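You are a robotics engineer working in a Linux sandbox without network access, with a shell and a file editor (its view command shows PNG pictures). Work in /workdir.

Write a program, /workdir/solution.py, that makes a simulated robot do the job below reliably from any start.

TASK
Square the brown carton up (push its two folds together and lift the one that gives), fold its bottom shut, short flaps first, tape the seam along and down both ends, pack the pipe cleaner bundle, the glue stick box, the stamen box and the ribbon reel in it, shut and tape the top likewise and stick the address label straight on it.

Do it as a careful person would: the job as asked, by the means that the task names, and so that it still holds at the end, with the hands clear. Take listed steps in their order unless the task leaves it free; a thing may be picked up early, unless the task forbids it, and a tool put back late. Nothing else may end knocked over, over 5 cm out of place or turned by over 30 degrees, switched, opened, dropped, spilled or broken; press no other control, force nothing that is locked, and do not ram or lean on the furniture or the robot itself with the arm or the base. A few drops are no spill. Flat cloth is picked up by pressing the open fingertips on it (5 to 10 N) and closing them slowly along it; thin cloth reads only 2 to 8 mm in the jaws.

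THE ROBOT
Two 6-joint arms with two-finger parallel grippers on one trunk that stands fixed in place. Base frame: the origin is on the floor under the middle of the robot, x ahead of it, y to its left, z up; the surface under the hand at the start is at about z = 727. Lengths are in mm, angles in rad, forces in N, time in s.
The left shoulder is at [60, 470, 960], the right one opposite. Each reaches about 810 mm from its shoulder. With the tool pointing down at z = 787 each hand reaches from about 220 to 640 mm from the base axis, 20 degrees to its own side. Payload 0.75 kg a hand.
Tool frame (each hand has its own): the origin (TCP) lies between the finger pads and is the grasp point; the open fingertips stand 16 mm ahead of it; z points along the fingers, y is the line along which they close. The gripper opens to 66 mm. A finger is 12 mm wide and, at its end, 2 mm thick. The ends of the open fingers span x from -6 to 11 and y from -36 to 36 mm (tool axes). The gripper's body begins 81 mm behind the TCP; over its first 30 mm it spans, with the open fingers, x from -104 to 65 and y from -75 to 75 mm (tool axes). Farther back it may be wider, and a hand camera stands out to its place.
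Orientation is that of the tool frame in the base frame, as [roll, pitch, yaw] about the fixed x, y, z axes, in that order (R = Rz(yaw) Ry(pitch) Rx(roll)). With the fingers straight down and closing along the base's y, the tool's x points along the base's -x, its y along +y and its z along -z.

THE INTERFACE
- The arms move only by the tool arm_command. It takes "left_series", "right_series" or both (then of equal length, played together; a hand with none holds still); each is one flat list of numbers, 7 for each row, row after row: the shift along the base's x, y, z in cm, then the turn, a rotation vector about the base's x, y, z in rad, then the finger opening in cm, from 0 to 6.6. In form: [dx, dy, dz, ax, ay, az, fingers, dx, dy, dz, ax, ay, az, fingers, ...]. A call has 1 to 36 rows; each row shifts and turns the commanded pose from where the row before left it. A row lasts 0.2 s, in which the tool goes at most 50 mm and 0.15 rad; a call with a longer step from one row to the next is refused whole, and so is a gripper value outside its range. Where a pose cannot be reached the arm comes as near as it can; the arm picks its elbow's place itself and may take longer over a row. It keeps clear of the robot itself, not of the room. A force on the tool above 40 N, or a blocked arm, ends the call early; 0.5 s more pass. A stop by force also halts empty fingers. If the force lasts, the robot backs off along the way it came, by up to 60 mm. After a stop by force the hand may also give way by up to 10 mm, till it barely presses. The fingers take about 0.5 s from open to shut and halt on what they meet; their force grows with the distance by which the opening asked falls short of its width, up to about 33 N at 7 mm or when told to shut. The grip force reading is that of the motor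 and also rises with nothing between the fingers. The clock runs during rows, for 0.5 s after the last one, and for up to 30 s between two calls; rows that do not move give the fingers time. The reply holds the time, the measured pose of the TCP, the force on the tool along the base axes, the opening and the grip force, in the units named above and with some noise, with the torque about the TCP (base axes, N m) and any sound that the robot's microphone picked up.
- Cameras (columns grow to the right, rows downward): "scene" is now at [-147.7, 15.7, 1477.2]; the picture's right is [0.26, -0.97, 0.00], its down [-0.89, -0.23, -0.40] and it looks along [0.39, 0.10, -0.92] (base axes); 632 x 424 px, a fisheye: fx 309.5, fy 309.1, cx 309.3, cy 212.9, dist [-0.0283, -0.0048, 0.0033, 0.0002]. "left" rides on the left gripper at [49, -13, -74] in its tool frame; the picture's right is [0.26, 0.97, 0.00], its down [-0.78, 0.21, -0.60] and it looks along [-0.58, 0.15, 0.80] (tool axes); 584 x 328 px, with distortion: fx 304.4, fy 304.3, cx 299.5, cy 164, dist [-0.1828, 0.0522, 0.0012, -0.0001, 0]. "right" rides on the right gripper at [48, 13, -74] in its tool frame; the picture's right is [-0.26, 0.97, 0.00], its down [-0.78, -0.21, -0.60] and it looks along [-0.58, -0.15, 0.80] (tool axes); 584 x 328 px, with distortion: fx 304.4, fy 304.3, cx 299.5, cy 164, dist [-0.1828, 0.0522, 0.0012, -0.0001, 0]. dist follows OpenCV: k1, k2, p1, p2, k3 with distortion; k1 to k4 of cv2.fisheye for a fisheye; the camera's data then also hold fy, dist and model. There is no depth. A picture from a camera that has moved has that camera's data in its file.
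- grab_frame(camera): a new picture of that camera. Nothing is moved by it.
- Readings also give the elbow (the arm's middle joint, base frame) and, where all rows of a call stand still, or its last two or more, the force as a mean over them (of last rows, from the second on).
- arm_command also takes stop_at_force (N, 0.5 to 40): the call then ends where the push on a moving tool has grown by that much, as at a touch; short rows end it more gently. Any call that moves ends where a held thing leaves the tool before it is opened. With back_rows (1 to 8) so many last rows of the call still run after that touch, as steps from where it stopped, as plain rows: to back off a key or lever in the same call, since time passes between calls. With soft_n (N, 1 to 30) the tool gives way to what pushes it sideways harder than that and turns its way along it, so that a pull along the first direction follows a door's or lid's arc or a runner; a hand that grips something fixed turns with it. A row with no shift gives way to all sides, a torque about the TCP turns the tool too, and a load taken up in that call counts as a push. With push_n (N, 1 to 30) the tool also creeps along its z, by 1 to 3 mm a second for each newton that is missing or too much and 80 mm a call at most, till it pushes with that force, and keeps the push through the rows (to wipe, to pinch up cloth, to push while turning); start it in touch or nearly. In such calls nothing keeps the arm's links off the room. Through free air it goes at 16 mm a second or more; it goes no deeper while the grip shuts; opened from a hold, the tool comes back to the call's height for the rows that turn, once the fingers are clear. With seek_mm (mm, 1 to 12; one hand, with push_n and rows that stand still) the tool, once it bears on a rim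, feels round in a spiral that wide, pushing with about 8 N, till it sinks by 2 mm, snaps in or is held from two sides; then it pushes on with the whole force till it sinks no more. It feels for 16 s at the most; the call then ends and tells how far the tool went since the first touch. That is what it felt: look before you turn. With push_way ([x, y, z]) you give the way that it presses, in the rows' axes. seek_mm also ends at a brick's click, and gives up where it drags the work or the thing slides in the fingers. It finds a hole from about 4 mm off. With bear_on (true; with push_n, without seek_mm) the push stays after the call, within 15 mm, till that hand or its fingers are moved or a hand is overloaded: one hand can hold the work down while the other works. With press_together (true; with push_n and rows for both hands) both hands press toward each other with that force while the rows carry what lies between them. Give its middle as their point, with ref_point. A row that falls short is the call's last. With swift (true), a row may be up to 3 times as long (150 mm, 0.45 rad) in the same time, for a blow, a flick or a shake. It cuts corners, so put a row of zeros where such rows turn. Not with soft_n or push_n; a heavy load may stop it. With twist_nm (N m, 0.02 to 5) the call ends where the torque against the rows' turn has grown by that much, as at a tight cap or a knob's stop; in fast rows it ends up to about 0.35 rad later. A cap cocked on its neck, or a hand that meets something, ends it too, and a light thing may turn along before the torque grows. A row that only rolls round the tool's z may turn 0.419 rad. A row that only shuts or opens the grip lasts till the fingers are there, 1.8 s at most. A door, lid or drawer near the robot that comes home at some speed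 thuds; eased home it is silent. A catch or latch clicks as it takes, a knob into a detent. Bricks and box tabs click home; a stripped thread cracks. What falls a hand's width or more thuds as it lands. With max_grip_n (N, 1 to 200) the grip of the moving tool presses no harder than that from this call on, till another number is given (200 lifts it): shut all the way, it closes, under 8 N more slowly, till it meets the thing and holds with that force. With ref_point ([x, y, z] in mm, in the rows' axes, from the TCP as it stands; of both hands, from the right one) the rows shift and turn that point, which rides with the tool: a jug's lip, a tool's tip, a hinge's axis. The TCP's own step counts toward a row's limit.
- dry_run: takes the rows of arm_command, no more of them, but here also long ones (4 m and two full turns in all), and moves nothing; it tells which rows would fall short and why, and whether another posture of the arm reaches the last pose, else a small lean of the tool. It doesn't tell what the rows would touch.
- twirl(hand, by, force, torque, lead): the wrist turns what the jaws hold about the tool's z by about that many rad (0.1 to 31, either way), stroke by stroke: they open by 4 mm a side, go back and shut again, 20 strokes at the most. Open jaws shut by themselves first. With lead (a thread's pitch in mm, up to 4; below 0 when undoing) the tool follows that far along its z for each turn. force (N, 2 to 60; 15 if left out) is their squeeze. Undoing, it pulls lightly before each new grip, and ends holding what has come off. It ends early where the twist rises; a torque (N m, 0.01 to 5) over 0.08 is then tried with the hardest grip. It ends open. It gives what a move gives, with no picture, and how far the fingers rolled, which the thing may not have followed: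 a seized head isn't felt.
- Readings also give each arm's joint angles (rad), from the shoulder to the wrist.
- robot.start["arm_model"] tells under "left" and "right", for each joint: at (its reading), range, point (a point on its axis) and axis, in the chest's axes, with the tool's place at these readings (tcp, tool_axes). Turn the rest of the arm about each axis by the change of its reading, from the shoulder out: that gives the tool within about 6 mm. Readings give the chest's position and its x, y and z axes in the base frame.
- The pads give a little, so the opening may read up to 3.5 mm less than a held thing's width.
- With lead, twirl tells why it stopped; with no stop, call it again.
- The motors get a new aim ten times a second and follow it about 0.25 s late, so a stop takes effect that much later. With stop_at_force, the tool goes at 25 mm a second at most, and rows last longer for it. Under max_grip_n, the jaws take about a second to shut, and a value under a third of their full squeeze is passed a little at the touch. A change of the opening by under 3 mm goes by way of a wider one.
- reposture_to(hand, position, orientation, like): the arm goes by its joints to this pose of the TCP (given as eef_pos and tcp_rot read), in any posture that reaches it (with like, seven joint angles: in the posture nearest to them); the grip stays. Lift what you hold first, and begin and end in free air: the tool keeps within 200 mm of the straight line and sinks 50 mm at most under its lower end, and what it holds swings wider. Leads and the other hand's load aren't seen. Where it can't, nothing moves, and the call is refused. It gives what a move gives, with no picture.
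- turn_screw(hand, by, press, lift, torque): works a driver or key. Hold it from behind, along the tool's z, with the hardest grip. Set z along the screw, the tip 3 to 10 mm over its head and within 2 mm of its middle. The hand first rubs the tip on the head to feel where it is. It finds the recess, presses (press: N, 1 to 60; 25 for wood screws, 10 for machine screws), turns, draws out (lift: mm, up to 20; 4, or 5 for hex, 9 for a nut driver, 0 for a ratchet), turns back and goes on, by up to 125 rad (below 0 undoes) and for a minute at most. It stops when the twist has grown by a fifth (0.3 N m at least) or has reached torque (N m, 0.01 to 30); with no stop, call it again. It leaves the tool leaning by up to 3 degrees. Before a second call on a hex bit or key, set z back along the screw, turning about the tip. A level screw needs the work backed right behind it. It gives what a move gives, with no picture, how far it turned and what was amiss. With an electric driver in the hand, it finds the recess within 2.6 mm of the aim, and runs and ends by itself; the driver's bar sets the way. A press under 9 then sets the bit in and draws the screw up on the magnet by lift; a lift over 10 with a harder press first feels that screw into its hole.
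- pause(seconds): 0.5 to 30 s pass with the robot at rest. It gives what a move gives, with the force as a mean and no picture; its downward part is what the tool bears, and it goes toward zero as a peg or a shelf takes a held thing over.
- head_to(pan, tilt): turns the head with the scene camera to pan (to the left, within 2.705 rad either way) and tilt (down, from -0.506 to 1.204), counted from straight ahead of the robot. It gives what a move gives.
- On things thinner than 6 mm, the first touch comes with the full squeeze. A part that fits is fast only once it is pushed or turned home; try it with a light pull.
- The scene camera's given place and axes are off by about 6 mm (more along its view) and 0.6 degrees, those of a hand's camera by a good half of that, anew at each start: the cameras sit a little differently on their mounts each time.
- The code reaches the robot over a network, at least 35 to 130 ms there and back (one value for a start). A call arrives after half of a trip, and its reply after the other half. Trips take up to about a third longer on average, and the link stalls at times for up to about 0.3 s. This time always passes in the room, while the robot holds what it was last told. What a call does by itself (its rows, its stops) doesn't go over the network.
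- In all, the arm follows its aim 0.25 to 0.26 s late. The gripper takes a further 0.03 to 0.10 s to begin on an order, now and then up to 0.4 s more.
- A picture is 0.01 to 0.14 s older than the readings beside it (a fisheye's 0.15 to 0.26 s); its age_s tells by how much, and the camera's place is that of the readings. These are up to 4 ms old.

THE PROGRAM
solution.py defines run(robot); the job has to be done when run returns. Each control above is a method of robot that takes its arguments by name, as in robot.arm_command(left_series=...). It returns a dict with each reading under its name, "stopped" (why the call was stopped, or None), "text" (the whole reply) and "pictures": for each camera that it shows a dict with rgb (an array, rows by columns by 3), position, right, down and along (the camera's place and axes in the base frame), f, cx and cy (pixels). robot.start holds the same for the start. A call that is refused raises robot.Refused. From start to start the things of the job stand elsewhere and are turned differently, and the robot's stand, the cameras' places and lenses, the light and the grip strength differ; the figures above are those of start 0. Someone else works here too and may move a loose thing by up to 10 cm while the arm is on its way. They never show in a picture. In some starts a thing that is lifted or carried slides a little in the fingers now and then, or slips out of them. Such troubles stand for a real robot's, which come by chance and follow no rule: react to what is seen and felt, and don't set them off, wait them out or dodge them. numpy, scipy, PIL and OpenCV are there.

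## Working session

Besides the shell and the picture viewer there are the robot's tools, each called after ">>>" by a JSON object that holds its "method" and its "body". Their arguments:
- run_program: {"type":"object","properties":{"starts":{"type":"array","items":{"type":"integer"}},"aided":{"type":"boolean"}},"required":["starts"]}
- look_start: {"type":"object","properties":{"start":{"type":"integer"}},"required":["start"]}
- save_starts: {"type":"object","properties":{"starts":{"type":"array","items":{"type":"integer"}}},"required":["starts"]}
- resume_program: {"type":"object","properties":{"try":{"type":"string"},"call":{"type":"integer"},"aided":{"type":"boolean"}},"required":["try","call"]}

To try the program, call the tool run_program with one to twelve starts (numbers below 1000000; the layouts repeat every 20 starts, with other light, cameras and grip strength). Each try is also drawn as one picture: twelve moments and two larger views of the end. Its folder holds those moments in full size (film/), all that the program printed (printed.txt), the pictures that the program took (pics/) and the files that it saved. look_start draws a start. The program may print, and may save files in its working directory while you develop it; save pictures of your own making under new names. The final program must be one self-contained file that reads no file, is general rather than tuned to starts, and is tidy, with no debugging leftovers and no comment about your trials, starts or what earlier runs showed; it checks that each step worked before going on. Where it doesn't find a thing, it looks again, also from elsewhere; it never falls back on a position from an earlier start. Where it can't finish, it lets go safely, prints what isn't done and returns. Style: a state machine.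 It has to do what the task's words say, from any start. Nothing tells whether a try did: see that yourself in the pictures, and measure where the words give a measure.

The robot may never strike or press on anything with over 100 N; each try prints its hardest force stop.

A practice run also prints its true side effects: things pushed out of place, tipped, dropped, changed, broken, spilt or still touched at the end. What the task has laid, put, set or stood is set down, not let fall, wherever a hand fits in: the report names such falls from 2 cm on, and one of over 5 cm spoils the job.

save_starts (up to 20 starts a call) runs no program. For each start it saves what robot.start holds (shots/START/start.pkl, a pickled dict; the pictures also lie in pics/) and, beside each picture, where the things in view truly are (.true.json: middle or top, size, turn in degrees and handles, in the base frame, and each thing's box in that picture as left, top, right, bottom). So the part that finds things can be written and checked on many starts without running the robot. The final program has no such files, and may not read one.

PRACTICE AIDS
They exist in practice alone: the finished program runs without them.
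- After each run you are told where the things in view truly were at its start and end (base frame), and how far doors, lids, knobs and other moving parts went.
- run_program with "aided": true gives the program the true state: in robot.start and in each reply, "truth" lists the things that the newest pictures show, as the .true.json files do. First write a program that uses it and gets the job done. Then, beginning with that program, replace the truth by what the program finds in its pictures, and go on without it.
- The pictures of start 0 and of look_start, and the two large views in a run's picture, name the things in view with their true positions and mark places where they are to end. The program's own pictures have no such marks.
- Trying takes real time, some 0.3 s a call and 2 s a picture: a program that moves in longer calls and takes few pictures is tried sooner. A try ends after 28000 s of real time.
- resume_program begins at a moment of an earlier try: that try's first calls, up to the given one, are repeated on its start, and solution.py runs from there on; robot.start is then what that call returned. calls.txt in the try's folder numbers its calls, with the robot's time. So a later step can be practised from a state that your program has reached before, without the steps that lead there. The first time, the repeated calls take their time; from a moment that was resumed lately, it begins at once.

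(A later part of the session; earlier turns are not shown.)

>>> {"method": "run_program", "body": {"starts": [16,1,4,7,0,6], "aided": true}}

```text
start 16: the program ran to its end; ended at 335 s after 162 calls; force stops 0; side effects: none; picture: runs/034_start16/film.png
truly, at the start (base frame, mm): brown carton middle [433.0, -105.0, 729.0], turned -90.0 degrees; pipe cleaner bundle middle [383.0, 82.0, 737.0], turned 0.0 degrees; brown carton inside top [388.0, -105.0, 805.0], turned -90.0 degrees; glue stick box middle [363.0, 155.0, 734.0], turned -2.0 degrees; stamen box middle [376.0, 247.0, 739.0], turned -163.0 degrees; ribbon reel middle [488.0, 140.0, 737.0], turned 92.0 degrees; address label middle [556.0, 145.0, 800.0], turned -90.0 degrees; brown carton front bottom flap middle [344.0, -105.0, 729.0], turned to 0.0 degrees (shut 90.0, open 0.0); brown carton back bottom flap middle [344.0, -255.0, 738.0], turned to 0.0 degrees (shut 90.0, open 0.0); brown carton left bottom flap middle [348.0, -75.0, 735.0], turned to 0.0 degrees (shut 90.0, open 0.0); brown carton back wall middle [433.0, -255.0, 738.0], turned to 178.0 degrees (shut 90.0, open 0.0); brown carton left wall middle [433.0, -75.0, 735.0], turned to 2.0 degrees (shut 90.0, open 0.0); brown carton front top flap middle [522.0, -105.0, 729.0], turned to 0.0 degrees (shut 90.0, open 0.0); brown carton back top flap middle [522.0, -255.0, 738.0], turned to 0.0 degrees (shut 90.0, open 0.0); brown carton left top flap middle [518.0, -75.0, 735.0], turned to 0.0 degrees (shut 90.0, open 0.0); label feeder middle [594.0, 145.0, 762.0], turned -90.0 degrees
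truly, at the end (base frame, mm): pipe cleaner bundle middle [382.0, 84.0, 737.0], turned 0.0 degrees; brown carton inside top [365.0, -121.0, 805.0], turned -72.0 degrees; glue stick box middle [363.0, 155.0, 734.0], turned -2.0 degrees; stamen box middle [376.0, 247.0, 739.0], turned -163.0 degrees; address label middle [556.0, 145.0, 800.0], turned -90.0 degrees; blue tape gun middle [466.0, -510.0, 754.0], turned 9.0 degrees; brown carton left wall middle [398.0, -78.0, 735.0], turned to 2.0 degrees (shut 90.0, open 0.0); brown carton right wall middle [464.0, -278.0, 731.0], turned to 2.0 degrees (shut 90.0, open 0.0); brown carton left top flap middle [479.0, -52.0, 735.0], turned to 0.0 degrees (shut 90.0, open 0.0); brown carton back wall middle [454.0, -249.0, 738.0], turned to 178.0 degrees (shut 90.0, open 0.0); brown carton left bottom flap middle [317.0, -105.0, 735.0], turned to 0.0 degrees (shut 90.0, open 0.0); brown carton back top flap middle [539.0, -222.0, 738.0], turned to 0.1 degrees (shut 90.0, open 0.0); brown carton back bottom flap middle [370.0, -277.0, 738.0], turned to 0.1 degrees (shut 90.0, open 0.0); brown carton front top flap middle [492.0, -79.0, 729.0], turned to 0.1 degrees (shut 90.0, open 0.0); brown carton front bottom flap middle [323.0, -135.0, 729.0], turned to 0.1 degrees (shut 90.0, open 0.0); label feeder middle [594.0, 145.0, 762.0], turned -90.0 degrees
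truly, parts that move: brown carton front bottom flap turns from 90 (shut) to 0 (open) degrees: 0 at the start, 0 to 0.1 on the way, 0.1 at the end; brown carton back bottom flap turns from 90 (shut) to 0 (open) degrees: 0 at the start, 0 to 0.1 on the way, 0.1 at the end; brown carton left bottom flap turns from 90 (shut) to 0 (open) degrees: 0 at the start, 0 to 0 on the way, 0 at the end; brown carton back wall turns from 90 (shut) to 0 (open) degrees: 178 at the start, 166.5 to 178 on the way, 178 at the end; brown carton left wall turns from 90 (shut) to 0 (open) degrees: 2 at the start, 2 to 13.5 on the way, 2 at the end; brown carton front top flap turns from 90 (shut) to 0 (open) degrees: 0 at the start, 0 to 0.1 on the way, 0.1 at the end; brown carton back top flap turns from 90 (shut) to 0 (open) degrees: 0 at the start, 0 to 0.1 on the way, 0.1 at the end; brown carton left top flap turns from 90 (shut) to 0 (open) degrees: 0 at the start, 0 to 0 on the way, 0 at the end

start 1: the program ran to its end; ended at 301 s after 127 calls; force stops 0; side effects: none; picture: runs/034_start1/film.png
truly, at the start (base frame, mm): brown carton middle [507.0, -274.0, 729.0], turned -110.0 degrees; pipe cleaner bundle middle [333.0, -119.0, 739.0], turned 82.0 degrees; brown carton inside top [465.0, -259.0, 805.0], turned -110.0 degrees; glue stick box middle [422.0, 11.0, 734.0], turned -7.0 degrees; stamen box middle [305.0, 27.0, 739.0], turned -109.0 degrees; ribbon reel middle [455.0, -67.0, 737.0], turned -19.0 degrees; address label middle [559.0, 26.0, 800.0], turned -68.0 degrees; brown carton back bottom flap middle [373.0, -385.0, 738.0], turned to 0.0 degrees (shut 90.0, open 0.0); brown carton back wall middle [456.0, -415.0, 738.0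], turned to 178.0 degrees (shut 90.0, open 0.0); brown carton front bottom flap middle [423.0, -244.0, 729.0], turned to 0.0 degrees (shut 90.0, open 0.0); brown carton left bottom flap middle [437.0, -217.0, 735.0], turned to 0.0 degrees (shut 90.0, open 0.0); brown carton left wall middle [517.0, -246.0, 735.0], turned to 2.0 degrees (shut 90.0, open 0.0); brown carton back top flap middle [540.0, -445.0, 738.0], turned to 0.0 degrees (shut 90.0, open 0.0); brown carton front top flap middle [591.0, -304.0, 729.0], turned to 0.0 degrees (shut 90.0, open 0.0); brown carton left top flap middle [597.0, -274.0, 735.0], turned to 0.0 degrees (shut 90.0, open 0.0); label feeder middle [594.0, 40.0, 762.0], turned -68.0 degrees
truly, at the end (base frame, mm): brown carton middle [313.0, -185.0, 729.0], turned -86.0 degrees; pipe cleaner bundle middle [352.0, 101.0, 737.0], turned -1.0 degrees; brown carton inside top [268.0, -188.0, 805.0], turned -86.0 degrees; glue stick box middle [422.0, 11.0, 734.0], turned -7.0 degrees; stamen box middle [305.0, 27.0, 739.0], turned -109.0 degrees; ribbon reel middle [284.0, -47.0, 737.0], turned -45.0 degrees; address label middle [559.0, 26.0, 800.0], turned -68.0 degrees; brown carton left top flap middle [391.0, -87.0, 805.0], turned to 0.0 degrees (shut 90.0, open 0.0); brown carton right wall middle [321.0, -306.0, 804.0], turned to 78.4 degrees (shut 90.0, open 0.0); brown carton left wall middle [306.0, -93.0, 805.0], turned to 78.4 degrees (shut 90.0, open 0.0); brown carton right top flap middle [406.0, -299.0, 804.0], turned to 1.4 degrees (shut 90.0, open 0.0); brown carton right bottom flap middle [236.0, -312.0, 804.0], turned to -0.0 degrees (shut 90.0, open 0.0); brown carton back wall middle [315.0, -215.0, 879.0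], turned to 101.6 degrees (shut 90.0, open 0.0); brown carton left bottom flap middle [221.0, -99.0, 805.0], turned to 0.0 degrees (shut 90.0, open 0.0); brown carton back top flap middle [403.0, -208.0, 879.0], turned to 0.0 degrees (shut 90.0, open 0.0); brown carton back bottom flap middle [226.0, -221.0, 879.0], turned to 0.0 degrees (shut 90.0, open 0.0)
truly, parts that move: brown carton back bottom flap turns from 90 (shut) to 0 (open) degrees: 0 at the start, 0 to 0 on the way, 0 at the end; brown carton back wall turns from 90 (shut) to 0 (open) degrees: 178 at the start, 45 to 178 on the way, 101.6 at the end; brown carton front bottom flap turns from 90 (shut) to 0 (open) degrees: 0 at the start, 0 to 0.8 on the way, 0.7 at the end; brown carton left bottom flap turns from 90 (shut) to 0 (open) degrees: 0 at the start, 0 to 0 on the way, 0 at the end; brown carton left wall turns from 90 (shut) to 0 (open) degrees: 2 at the start, 2 to 135 on the way, 78.4 at the end; brown carton back top flap turns from 90 (shut) to 0 (open) degrees: 0 at the start, 0 to 0 on the way, 0 at the end; brown carton front top flap turns from 90 (shut) to 0 (open) degrees: 0 at the start, 0 to 0.9 on the way, 0.8 at the end; brown carton left top flap turns from 90 (shut) to 0 (open) degrees: 0 at the start, 0 to 0 on the way, 0 at the end

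start 4: the program ran to its end; ended at 250 s after 148 calls; force stops 0; side effects: none; picture: runs/034_start4/film.png
truly, at the start (base frame, mm): brown carton middle [430.0, -104.0, 729.0], turned -73.0 degrees; pipe cleaner bundle middle [432.0, 141.0, 737.0], turned 11.0 degrees; brown carton inside top [387.0, -117.0, 805.0], turned -73.0 degrees; glue stick box middle [475.0, 232.0, 734.0], turned 160.0 degrees; stamen box middle [318.0, 282.0, 739.0], turned 150.0 degrees; ribbon reel middle [311.0, 202.0, 737.0], turned 91.0 degrees; address label middle [590.0, 221.0, 800.0], turned -87.0 degrees; brown carton left bottom flap middle [339.0, -100.0, 735.0], turned to 0.0 degrees (shut 90.0, open 0.0); brown carton front bottom flap middle [345.0, -130.0, 729.0], turned to 0.0 degrees (shut 90.0, open 0.0); brown carton left wall middle [421.0, -75.0, 735.0], turned to 2.0 degrees (shut 90.0, open 0.0); brown carton back bottom flap middle [389.0, -273.0, 738.0], turned to 0.0 degrees (shut 90.0, open 0.0); label feeder middle [628.0, 223.0, 762.0], turned -87.0 degrees; brown carton left top flap middle [502.0, -50.0, 735.0], turned to 0.0 degrees (shut 90.0, open 0.0); brown carton back wall middle [474.0, -247.0, 738.0], turned to 178.0 degrees (shut 90.0, open 0.0); brown carton front top flap middle [514.0, -77.0, 729.0], turned to 0.0 degrees (shut 90.0, open 0.0); hamper tray middle [416.0, 490.0, 740.0], turned -90.0 degrees
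truly, at the end (base frame, mm): pipe cleaner bundle middle [432.0, 141.0, 737.0], turned 11.0 degrees; brown carton inside top [400.0, -125.0, 805.0], turned -68.0 degrees; glue stick box middle [475.0, 232.0, 734.0], turned 160.0 degrees; stamen box middle [318.0, 282.0, 739.0], turned 150.0 degrees; ribbon reel middle [311.0, 202.0, 737.0], turned 91.0 degrees; address label middle [590.0, 221.0, 800.0], turned -87.0 degrees; blue tape gun middle [430.0, -465.0, 754.0], turned 11.0 degrees; brown carton left wall middle [430.0, -80.0, 735.0], turned to 2.0 degrees (shut 90.0, open 0.0); brown carton right wall middle [509.0, -275.0, 731.0], turned to 2.0 degrees (shut 90.0, open 0.0); brown carton left top flap middle [509.0, -48.0, 735.0], turned to 0.0 degrees (shut 90.0, open 0.0); brown carton back wall middle [497.0, -247.0, 738.0], turned to 178.0 degrees (shut 90.0, open 0.0); brown carton left bottom flap middle [351.0, -112.0, 735.0], turned to 0.0 degrees (shut 90.0, open 0.0); brown carton back top flap middle [580.0, -214.0, 738.0], turned to 0.1 degrees (shut 90.0, open 0.0); brown carton back bottom flap middle [415.0, -280.0, 738.0], turned to 0.1 degrees (shut 90.0, open 0.0); brown carton front top flap middle [524.0, -75.0, 729.0], turned to 0.0 degrees (shut 90.0, open 0.0); brown carton front bottom flap middle [359.0, -141.0, 729.0], turned to 0.0 degrees (shut 90.0, open 0.0)
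truly, parts that move: brown carton left bottom flap turns from 90 (shut) to 0 (open) degrees: 0 at the start, 0 to 0 on the way, 0 at the end; brown carton front bottom flap turns from 90 (shut) to 0 (open) degrees: 0 at the start, 0 to 0 on the way, 0 at the end; brown carton left wall turns from 90 (shut) to 0 (open) degrees: 2 at the start, 2 to 13.2 on the way, 2 at the end; brown carton back bottom flap turns from 90 (shut) to 0 (open) degrees: 0 at the start, 0 to 0.1 on the way, 0.1 at the end; brown carton left top flap turns from 90 (shut) to 0 (open) degrees: 0 at the start, 0 to 0 on the way, 0 at the end; brown carton back wall turns from 90 (shut) to 0 (open) degrees: 178 at the start, 166.8 to 178 on the way, 178 at the end; brown carton front top flap turns from 90 (shut) to 0 (open) degrees: 0 at the start, 0 to 0 on the way, 0 at the end; brown carton back top flap turns from 90 (shut) to 0 (open) degrees: 0 at the start, 0 to 0.1 on the way, 0.1 at the end

start 7: the program ran to its end; ended at 341 s after 175 calls; force stops 0; side effects: none; picture: runs/034_start7/film.png
truly, at the start (base frame, mm): brown carton middle [388.0, -304.0, 729.0], turned -78.0 degrees; pipe cleaner bundle middle [313.0, -68.0, 737.0], turned -3.0 degrees; brown carton inside top [345.0, -313.0, 805.0], turned -78.0 degrees; glue stick box middle [304.0, -11.0, 734.0], turned -1.0 degrees; stamen box middle [291.0, 66.0, 739.0], turned -165.0 degrees; ribbon reel middle [386.0, 75.0, 737.0], turned 41.0 degrees; address label middle [513.0, -22.0, 800.0], turned -87.0 degrees; brown carton back wall middle [418.0, -451.0, 738.0], turned to 178.0 degrees (shut 90.0, open 0.0); label feeder middle [551.0, -20.0, 762.0], turned -87.0 degrees; brown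 carton back bottom flap middle [331.0, -469.0, 738.0], turned to 0.0 degrees (shut 90.0, open 0.0); brown carton back top flap middle [505.0, -433.0, 738.0], turned to 0.0 degrees (shut 90.0, open 0.0); brown carton left wall middle [382.0, -275.0, 735.0], turned to 2.0 degrees (shut 90.0, open 0.0); brown carton front bottom flap middle [301.0, -322.0, 729.0], turned to 0.0 degrees (shut 90.0, open 0.0); brown carton left bottom flap middle [299.0, -292.0, 735.0], turned to 0.0 degrees (shut 90.0, open 0.0); brown carton front top flap middle [475.0, -286.0, 729.0], turned to 0.0 degrees (shut 90.0, open 0.0); brown carton left top flap middle [466.0, -258.0, 735.0], turned to 0.0 degrees (shut 90.0, open 0.0)
truly, at the end (base frame, mm): brown carton middle [373.0, -189.0, 729.0], turned -81.0 degrees; pipe cleaner bundle middle [525.0, 87.0, 737.0], turned 0.0 degrees; brown carton inside top [329.0, -197.0, 805.0], turned -81.0 degrees; glue stick box middle [256.0, -61.0, 734.0], turned 42.0 degrees; stamen box middle [291.0, 66.0, 739.0], turned -165.0 degrees; ribbon reel middle [386.0, 75.0, 737.0], turned 41.0 degrees; address label middle [513.0, -22.0, 800.0], turned -87.0 degrees; brown carton right wall middle [402.0, -367.0, 731.0], turned to 2.1 degrees (shut 90.0, open 0.0); brown carton left wall middle [368.0, -160.0, 735.0], turned to 2.1 degrees (shut 90.0, open 0.0); brown carton left bottom flap middle [284.0, -173.0, 735.0], turned to 0.0 degrees (shut 90.0, open 0.0); brown carton back wall middle [397.0, -337.0, 738.0], turned to 177.9 degrees (shut 90.0, open 0.0); brown carton left top flap middle [452.0, -146.0, 735.0], turned to -0.0 degrees (shut 90.0, open 0.0); blue tape gun middle [450.0, -657.0, 754.0], turned 12.0 degrees; brown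 carton back top flap middle [485.0, -323.0, 738.0], turned to 0.1 degrees (shut 90.0, open 0.0); brown carton back bottom flap middle [309.0, -352.0, 738.0], turned to 0.1 degrees (shut 90.0, open 0.0); brown carton front bottom flap middle [285.0, -204.0, 729.0], turned to 0.4 degrees (shut 90.0, open 0.0)
truly, parts that move: brown carton back wall turns from 90 (shut) to 0 (open) degrees: 178 at the start, 164 to 178 on the way, 177.9 at the end; brown carton back bottom flap turns from 90 (shut) to 0 (open) degrees: 0 at the start, 0 to 0.1 on the way, 0.1 at the end; brown carton back top flap turns from 90 (shut) to 0 (open) degrees: 0 at the start, 0 to 0.1 on the way, 0.1 at the end; brown carton left wall turns from 90 (shut) to 0 (open) degrees: 2 at the start, 2 to 16.1 on the way, 2.1 at the end; brown carton front bottom flap turns from 90 (shut) to 0 (open) degrees: 0 at the start, 0 to 0.6 on the way, 0.4 at the end; brown carton left bottom flap turns from 90 (shut) to 0 (open) degrees: 0 at the start, 0 to 0 on the way, 0 at the end; brown carton front top flap turns from 90 (shut) to 0 (open) degrees: 0 at the start, 0 to 0.6 on the way, 0.4 at the end; brown carton left top flap turns from 90 (shut) to 0 (open) degrees: 0 at the start, 0 to 0 on the way, -0 at the end

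start 0: the program ran to its end; ended at 384 s after 151 calls; force stops 0; side effects: none; picture: runs/034_start0/film.png
truly, at the start (base frame, mm): pipe cleaner bundle middle [330.0, -2.0, 737.0], turned 11.0 degrees; brown carton inside top [340.0, -203.0, 805.0], turned -123.0 degrees; glue stick box middle [234.0, 61.0, 734.0], turned 0.0 degrees; stamen box middle [258.0, 133.0, 739.0], turned -83.0 degrees; ribbon reel middle [342.0, 101.0, 737.0], turned -41.0 degrees; address label middle [465.0, 23.0, 800.0], turned -96.0 degrees; brown carton left wall middle [394.0, -201.0, 735.0], turned to 2.0 degrees (shut 90.0, open 0.0); brown carton left top flap middle [465.0, -247.0, 735.0], turned to 0.0 degrees (shut 90.0, open 0.0); brown carton left bottom flap middle [322.0, -156.0, 735.0], turned to 0.0 degrees (shut 90.0, open 0.0); brown carton front top flap middle [452.0, -275.0, 729.0], turned to 0.0 degrees (shut 90.0, open 0.0); brown carton front bottom flap middle [303.0, -179.0, 729.0], turned to 0.0 degrees (shut 90.0, open 0.0); brown carton back wall middle [297.0, -353.0, 738.0], turned to 178.0 degrees (shut 90.0, open 0.0); brown carton back top flap middle [372.0, -401.0, 738.0], turned to 0.0 degrees (shut 90.0, open 0.0); brown carton back bottom flap middle [222.0, -305.0, 738.0], turned to 0.0 degrees (shut 90.0, open 0.0); label feeder middle [503.0, 19.0, 762.0], turned -96.0 degrees; carton leaflet middle [689.0, -287.0, 858.0], turned -92.0 degrees
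truly, at the end (base frame, mm): brown carton middle [318.0, -162.0, 729.0], turned -89.0 degrees; pipe cleaner bundle middle [460.0, 129.0, 737.0], turned -1.0 degrees; glue stick box middle [234.0, 61.0, 734.0], turned 0.0 degrees; stamen box middle [258.0, 133.0, 739.0], turned -83.0 degrees; ribbon reel middle [342.0, 101.0, 737.0], turned -41.0 degrees; address label middle [465.0, 23.0, 800.0], turned -96.0 degrees; brown carton left wall middle [317.0, -86.0, 800.0], turned to 65.8 degrees (shut 90.0, open 0.0); brown carton left top flap middle [402.0, -85.0, 800.0], turned to 0.0 degrees (shut 90.0, open 0.0); brown carton right wall middle [321.0, -300.0, 798.0], turned to 65.8 degrees (shut 90.0, open 0.0); brown carton right top flap middle [406.0, -297.0, 799.0], turned to 1.4 degrees (shut 90.0, open 0.0); brown carton back wall middle [319.0, -224.0, 869.0], turned to 114.2 degrees (shut 90.0, open 0.0); brown carton left bottom flap middle [232.0, -88.0, 800.0], turned to 0.0 degrees (shut 90.0, open 0.0); blue tape gun middle [386.0, -610.0, 754.0], turned 6.0 degrees; brown carton back top flap middle [408.0, -222.0, 869.0], turned to 0.0 degrees (shut 90.0, open 0.0); brown carton right bottom flap middle [236.0, -301.0, 798.0], turned to 0.1 degrees (shut 90.0, open 0.0); brown carton back bottom flap middle [231.0, -225.0, 869.0], turned to 0.0 degrees (shut 90.0, open 0.0)
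truly, parts that move: brown carton left wall turns from 90 (shut) to 0 (open) degrees: 2 at the start, 2 to 135 on the way, 65.8 at the end; brown carton left top flap turns from 90 (shut) to 0 (open) degrees: 0 at the start, 0 to 0 on the way, 0 at the end; brown carton left bottom flap turns from 90 (shut) to 0 (open) degrees: 0 at the start, 0 to 0 on the way, 0 at the end; brown carton front top flap turns from 90 (shut) to 0 (open) degrees: 0 at the start, 0 to 0.4 on the way, 0.4 at the end; brown carton front bottom flap turns from 90 (shut) to 0 (open) degrees: 0 at the start, 0 to 0.1 on the way, 0.1 at the end; brown carton back wall turns from 90 (shut) to 0 (open) degrees: 178 at the start, 45 to 178 on the way, 114.2 at the end; brown carton back top flap turns from 90 (shut) to 0 (open) degrees: 0 at the start, 0 to 0 on the way, 0 at the end; brown carton back bottom flap turns from 90 (shut) to 0 (open) degrees: 0 at the start, 0 to 0 on the way, 0 at the end

start 6: the program ran to its end; ended at 273 s after 117 calls; force stops 0; side effects: none; picture: runs/034_start6/film.png
truly, at the start (base frame, mm): brown carton middle [446.0, -249.0, 729.0], turned -96.0 degrees; pipe cleaner bundle middle [337.0, -72.0, 737.0], turned -166.0 degrees; brown carton inside top [402.0, -244.0, 805.0], turned -96.0 degrees; glue stick box middle [398.0, 50.0, 734.0], turned -78.0 degrees; stamen box middle [310.0, 91.0, 739.0], turned -92.0 degrees; ribbon reel middle [302.0, 16.0, 737.0], turned 155.0 degrees; address label middle [468.0, 52.0, 800.0], turned -90.0 degrees; brown carton front bottom flap middle [358.0, -239.0, 729.0], turned to 0.0 degrees (shut 90.0, open 0.0); brown carton back bottom flap middle [341.0, -388.0, 738.0],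 turned to 0.0 degrees (shut 90.0, open 0.0); brown carton left bottom flap middle [365.0, -210.0, 735.0], turned to 0.0 degrees (shut 90.0, open 0.0); brown carton back wall middle [429.0, -398.0, 738.0], turned to 178.0 degrees (shut 90.0, open 0.0); brown carton left wall middle [449.0, -219.0, 735.0], turned to 2.0 degrees (shut 90.0, open 0.0); label feeder middle [506.0, 52.0, 762.0], turned -90.0 degrees; brown carton front top flap middle [534.0, -259.0, 729.0], turned to 0.0 degrees (shut 90.0, open 0.0); brown carton left top flap middle [534.0, -229.0, 735.0], turned to 0.0 degrees (shut 90.0, open 0.0); brown carton back top flap middle [517.0, -408.0, 738.0], turned to 0.0 degrees (shut 90.0, open 0.0)
truly, at the end (base frame, mm): pipe cleaner bundle middle [524.0, 155.0, 737.0], turned 180.0 degrees; glue stick box middle [398.0, 50.0, 734.0], turned -78.0 degrees; stamen box middle [310.0, 91.0, 739.0], turned -92.0 degrees; ribbon reel middle [302.0, 16.0, 737.0], turned 155.0 degrees; address label middle [468.0, 52.0, 800.0], turned -90.0 degrees; brown carton right wall middle [325.0, -313.0, 804.0], turned to 79.7 degrees (shut 90.0, open 0.0); brown carton left top flap middle [402.0, -96.0, 805.0], turned to 0.0 degrees (shut 90.0, open 0.0); brown carton left wall middle [317.0, -99.0, 805.0], turned to 79.7 degrees (shut 90.0, open 0.0); brown carton right top flap middle [410.0, -309.0, 804.0], turned to 1.4 degrees (shut 90.0, open 0.0); brown carton right bottom flap middle [240.0, -316.0, 804.0], turned to -0.0 degrees (shut 90.0, open 0.0); brown carton back wall middle [322.0, -219.0, 880.0], turned to 100.3 degrees (shut 90.0, open 0.0); label feeder middle [506.0, 52.0, 762.0], turned -90.0 degrees; brown carton left bottom flap middle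 [232.0, -103.0, 805.0], turned to 0.0 degrees (shut 90.0, open 0.0); brown carton back top flap middle [410.0, -216.0, 880.0], turned to 0.0 degrees (shut 90.0, open 0.0); brown carton back bottom flap middle [233.0, -223.0, 880.0], turned to 0.0 degrees (shut 90.0, open 0.0); blue tape gun middle [376.0, -662.0, 754.0], turned 11.0 degrees
truly, parts that move: brown carton front bottom flap turns from 90 (shut) to 0 (open) degrees: 0 at the start, 0 to 0.7 on the way, 0.7 at the end; brown carton back bottom flap turns from 90 (shut) to 0 (open) degrees: 0 at the start, 0 to 0 on the way, 0 at the end; brown carton left bottom flap turns from 90 (shut) to 0 (open) degrees: 0 at the start, 0 to 0 on the way, 0 at the end; brown carton back wall turns from 90 (shut) to 0 (open) degrees: 178 at the start, 45 to 178 on the way, 100.3 at the end; brown carton left wall turns from 90 (shut) to 0 (open) degrees: 2 at the start, 2 to 135 on the way, 79.7 at the end; brown carton front top flap turns from 90 (shut) to 0 (open) degrees: 0 at the start, 0 to 0.9 on the way, 0.8 at the end; brown carton left top flap turns from 90 (shut) to 0 (open) degrees: 0 at the start, 0 to 0 on the way, 0 at the end; brown carton back top flap turns from 90 (shut) to 0 (open) degrees: 0 at the start, 0 to 0 on the way, 0 at the end
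```

```bash
cd /workdir; ls dev dev/src; wc -l dev/src/*
```

```text
dev:
all.py
base0.py
bld
cal1.pkl
cal1.py
cal2.py
cal3.py
cal4.py
cal5.py
calall.py
e1.py
e2.py
e3.py
ed.py
harness.py
lay.py
lib.py
mk
mock.py
mock2.py
mock3.py
mont.py
new.py
ok_label.py
ok_long.py
ok_short.py
ok_square.py
ok_tape.py
ok_turn.py
plat.py
pr
src
t1.py
t2.py
t3.py
t4.py
t4b.py
truth.py
vis.py
x_collect.py
x_job.py

dev/src:
10_base.py
20_rig.py
30_things.py
35_carton.py
40_bench.py
45_items.py
50_fold.py
80_job.py
  295 dev/src/10_base.py
  237 dev/src/20_rig.py
  256 dev/src/30_things.py
  137 dev/src/35_carton.py
  122 dev/src/40_bench.py
  102 dev/src/45_items.py
  234 dev/src/50_fold.py
  140 dev/src/80_job.py
 1523 total
```

```bash
cd /workdir; dev/pr 034_start16 200 | head -120
```

```text
#29 52s == survey -> make_room 
#30 52s == make_room -> square 
#36 64s   touch {'right': 4.2, 'left': 0.0}
#51 95s watch fit KeyError('brown carton')
#51 95s watch fit KeyError('brown carton')
#51 95s == square -> None 
#51 95s square: the carton does not look as it should
#57 116s   spot ribbon reel True 1 [ 9.2 -1.2  0. ] 1.0
#63 128s   drag [ 437.  -203.7    7.3] 1 [ 0. 20.] plan [ 436.  -183.9    6.9] got [ 430.8 -175.     7. ]
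#63 128s == make_room -> make_room 
#65 132s   spot flat carton True 1 [ 7.3 -1.1  0.6] 0.97
#65 132s   spot ribbon reel True 1 [ 9.2 -1.1  0. ] 1.0
#65 132s == make_room -> square 
#71 144s   touch {'right': 3.5, 'left': 0.3}
#78 156s == square -> None 
#78 156s square: the carton stayed flat
#84 165s   spot ribbon reel True 1 [ 9.2 -1.2  0. ] 1.0
#84 165s == make_room -> square 
#89 175s   touch {'left': 1.8, 'right': 3.6}
#102 205s watch fit KeyError('brown carton')
#102 205s watch fit KeyError('brown carton')
#102 205s == square -> None 
#102 205s square: the carton does not look as it should
#108 226s   spot ribbon reel True 1 [ 9.2 -1.1  0. ] 1.0
#108 226s == make_room -> square 
#114 237s   touch {'right': 7.3, 'left': -0.2}
#129 268s watch fit KeyError('brown carton')
#129 268s watch fit KeyError('brown carton')
#129 268s == square -> None 
#129 268s square: the carton does not look as it should
#135 288s   spot ribbon reel True 1 [ 9.2 -0.8  0. ] 1.0
#141 300s   drag [ 439.6 -206.1   18.5] 1 [ 0. 20.] plan [ 437.2 -186.8   17.4] got [ 431.  -177.4   18. ]
#141 300s == make_room -> make_room 
#143 304s   spot flat carton True 1 [ 7.1 -1.1  0.7] 0.84
#143 304s   spot ribbon reel True 1 [ 9.2 -1.   0. ] 1.0
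#143 304s == make_room -> square 
#149 316s   touch {'right': 3.1, 'left': 0.6}
#158 330s == square -> None 
#158 330s square: the carton stayed flat
```

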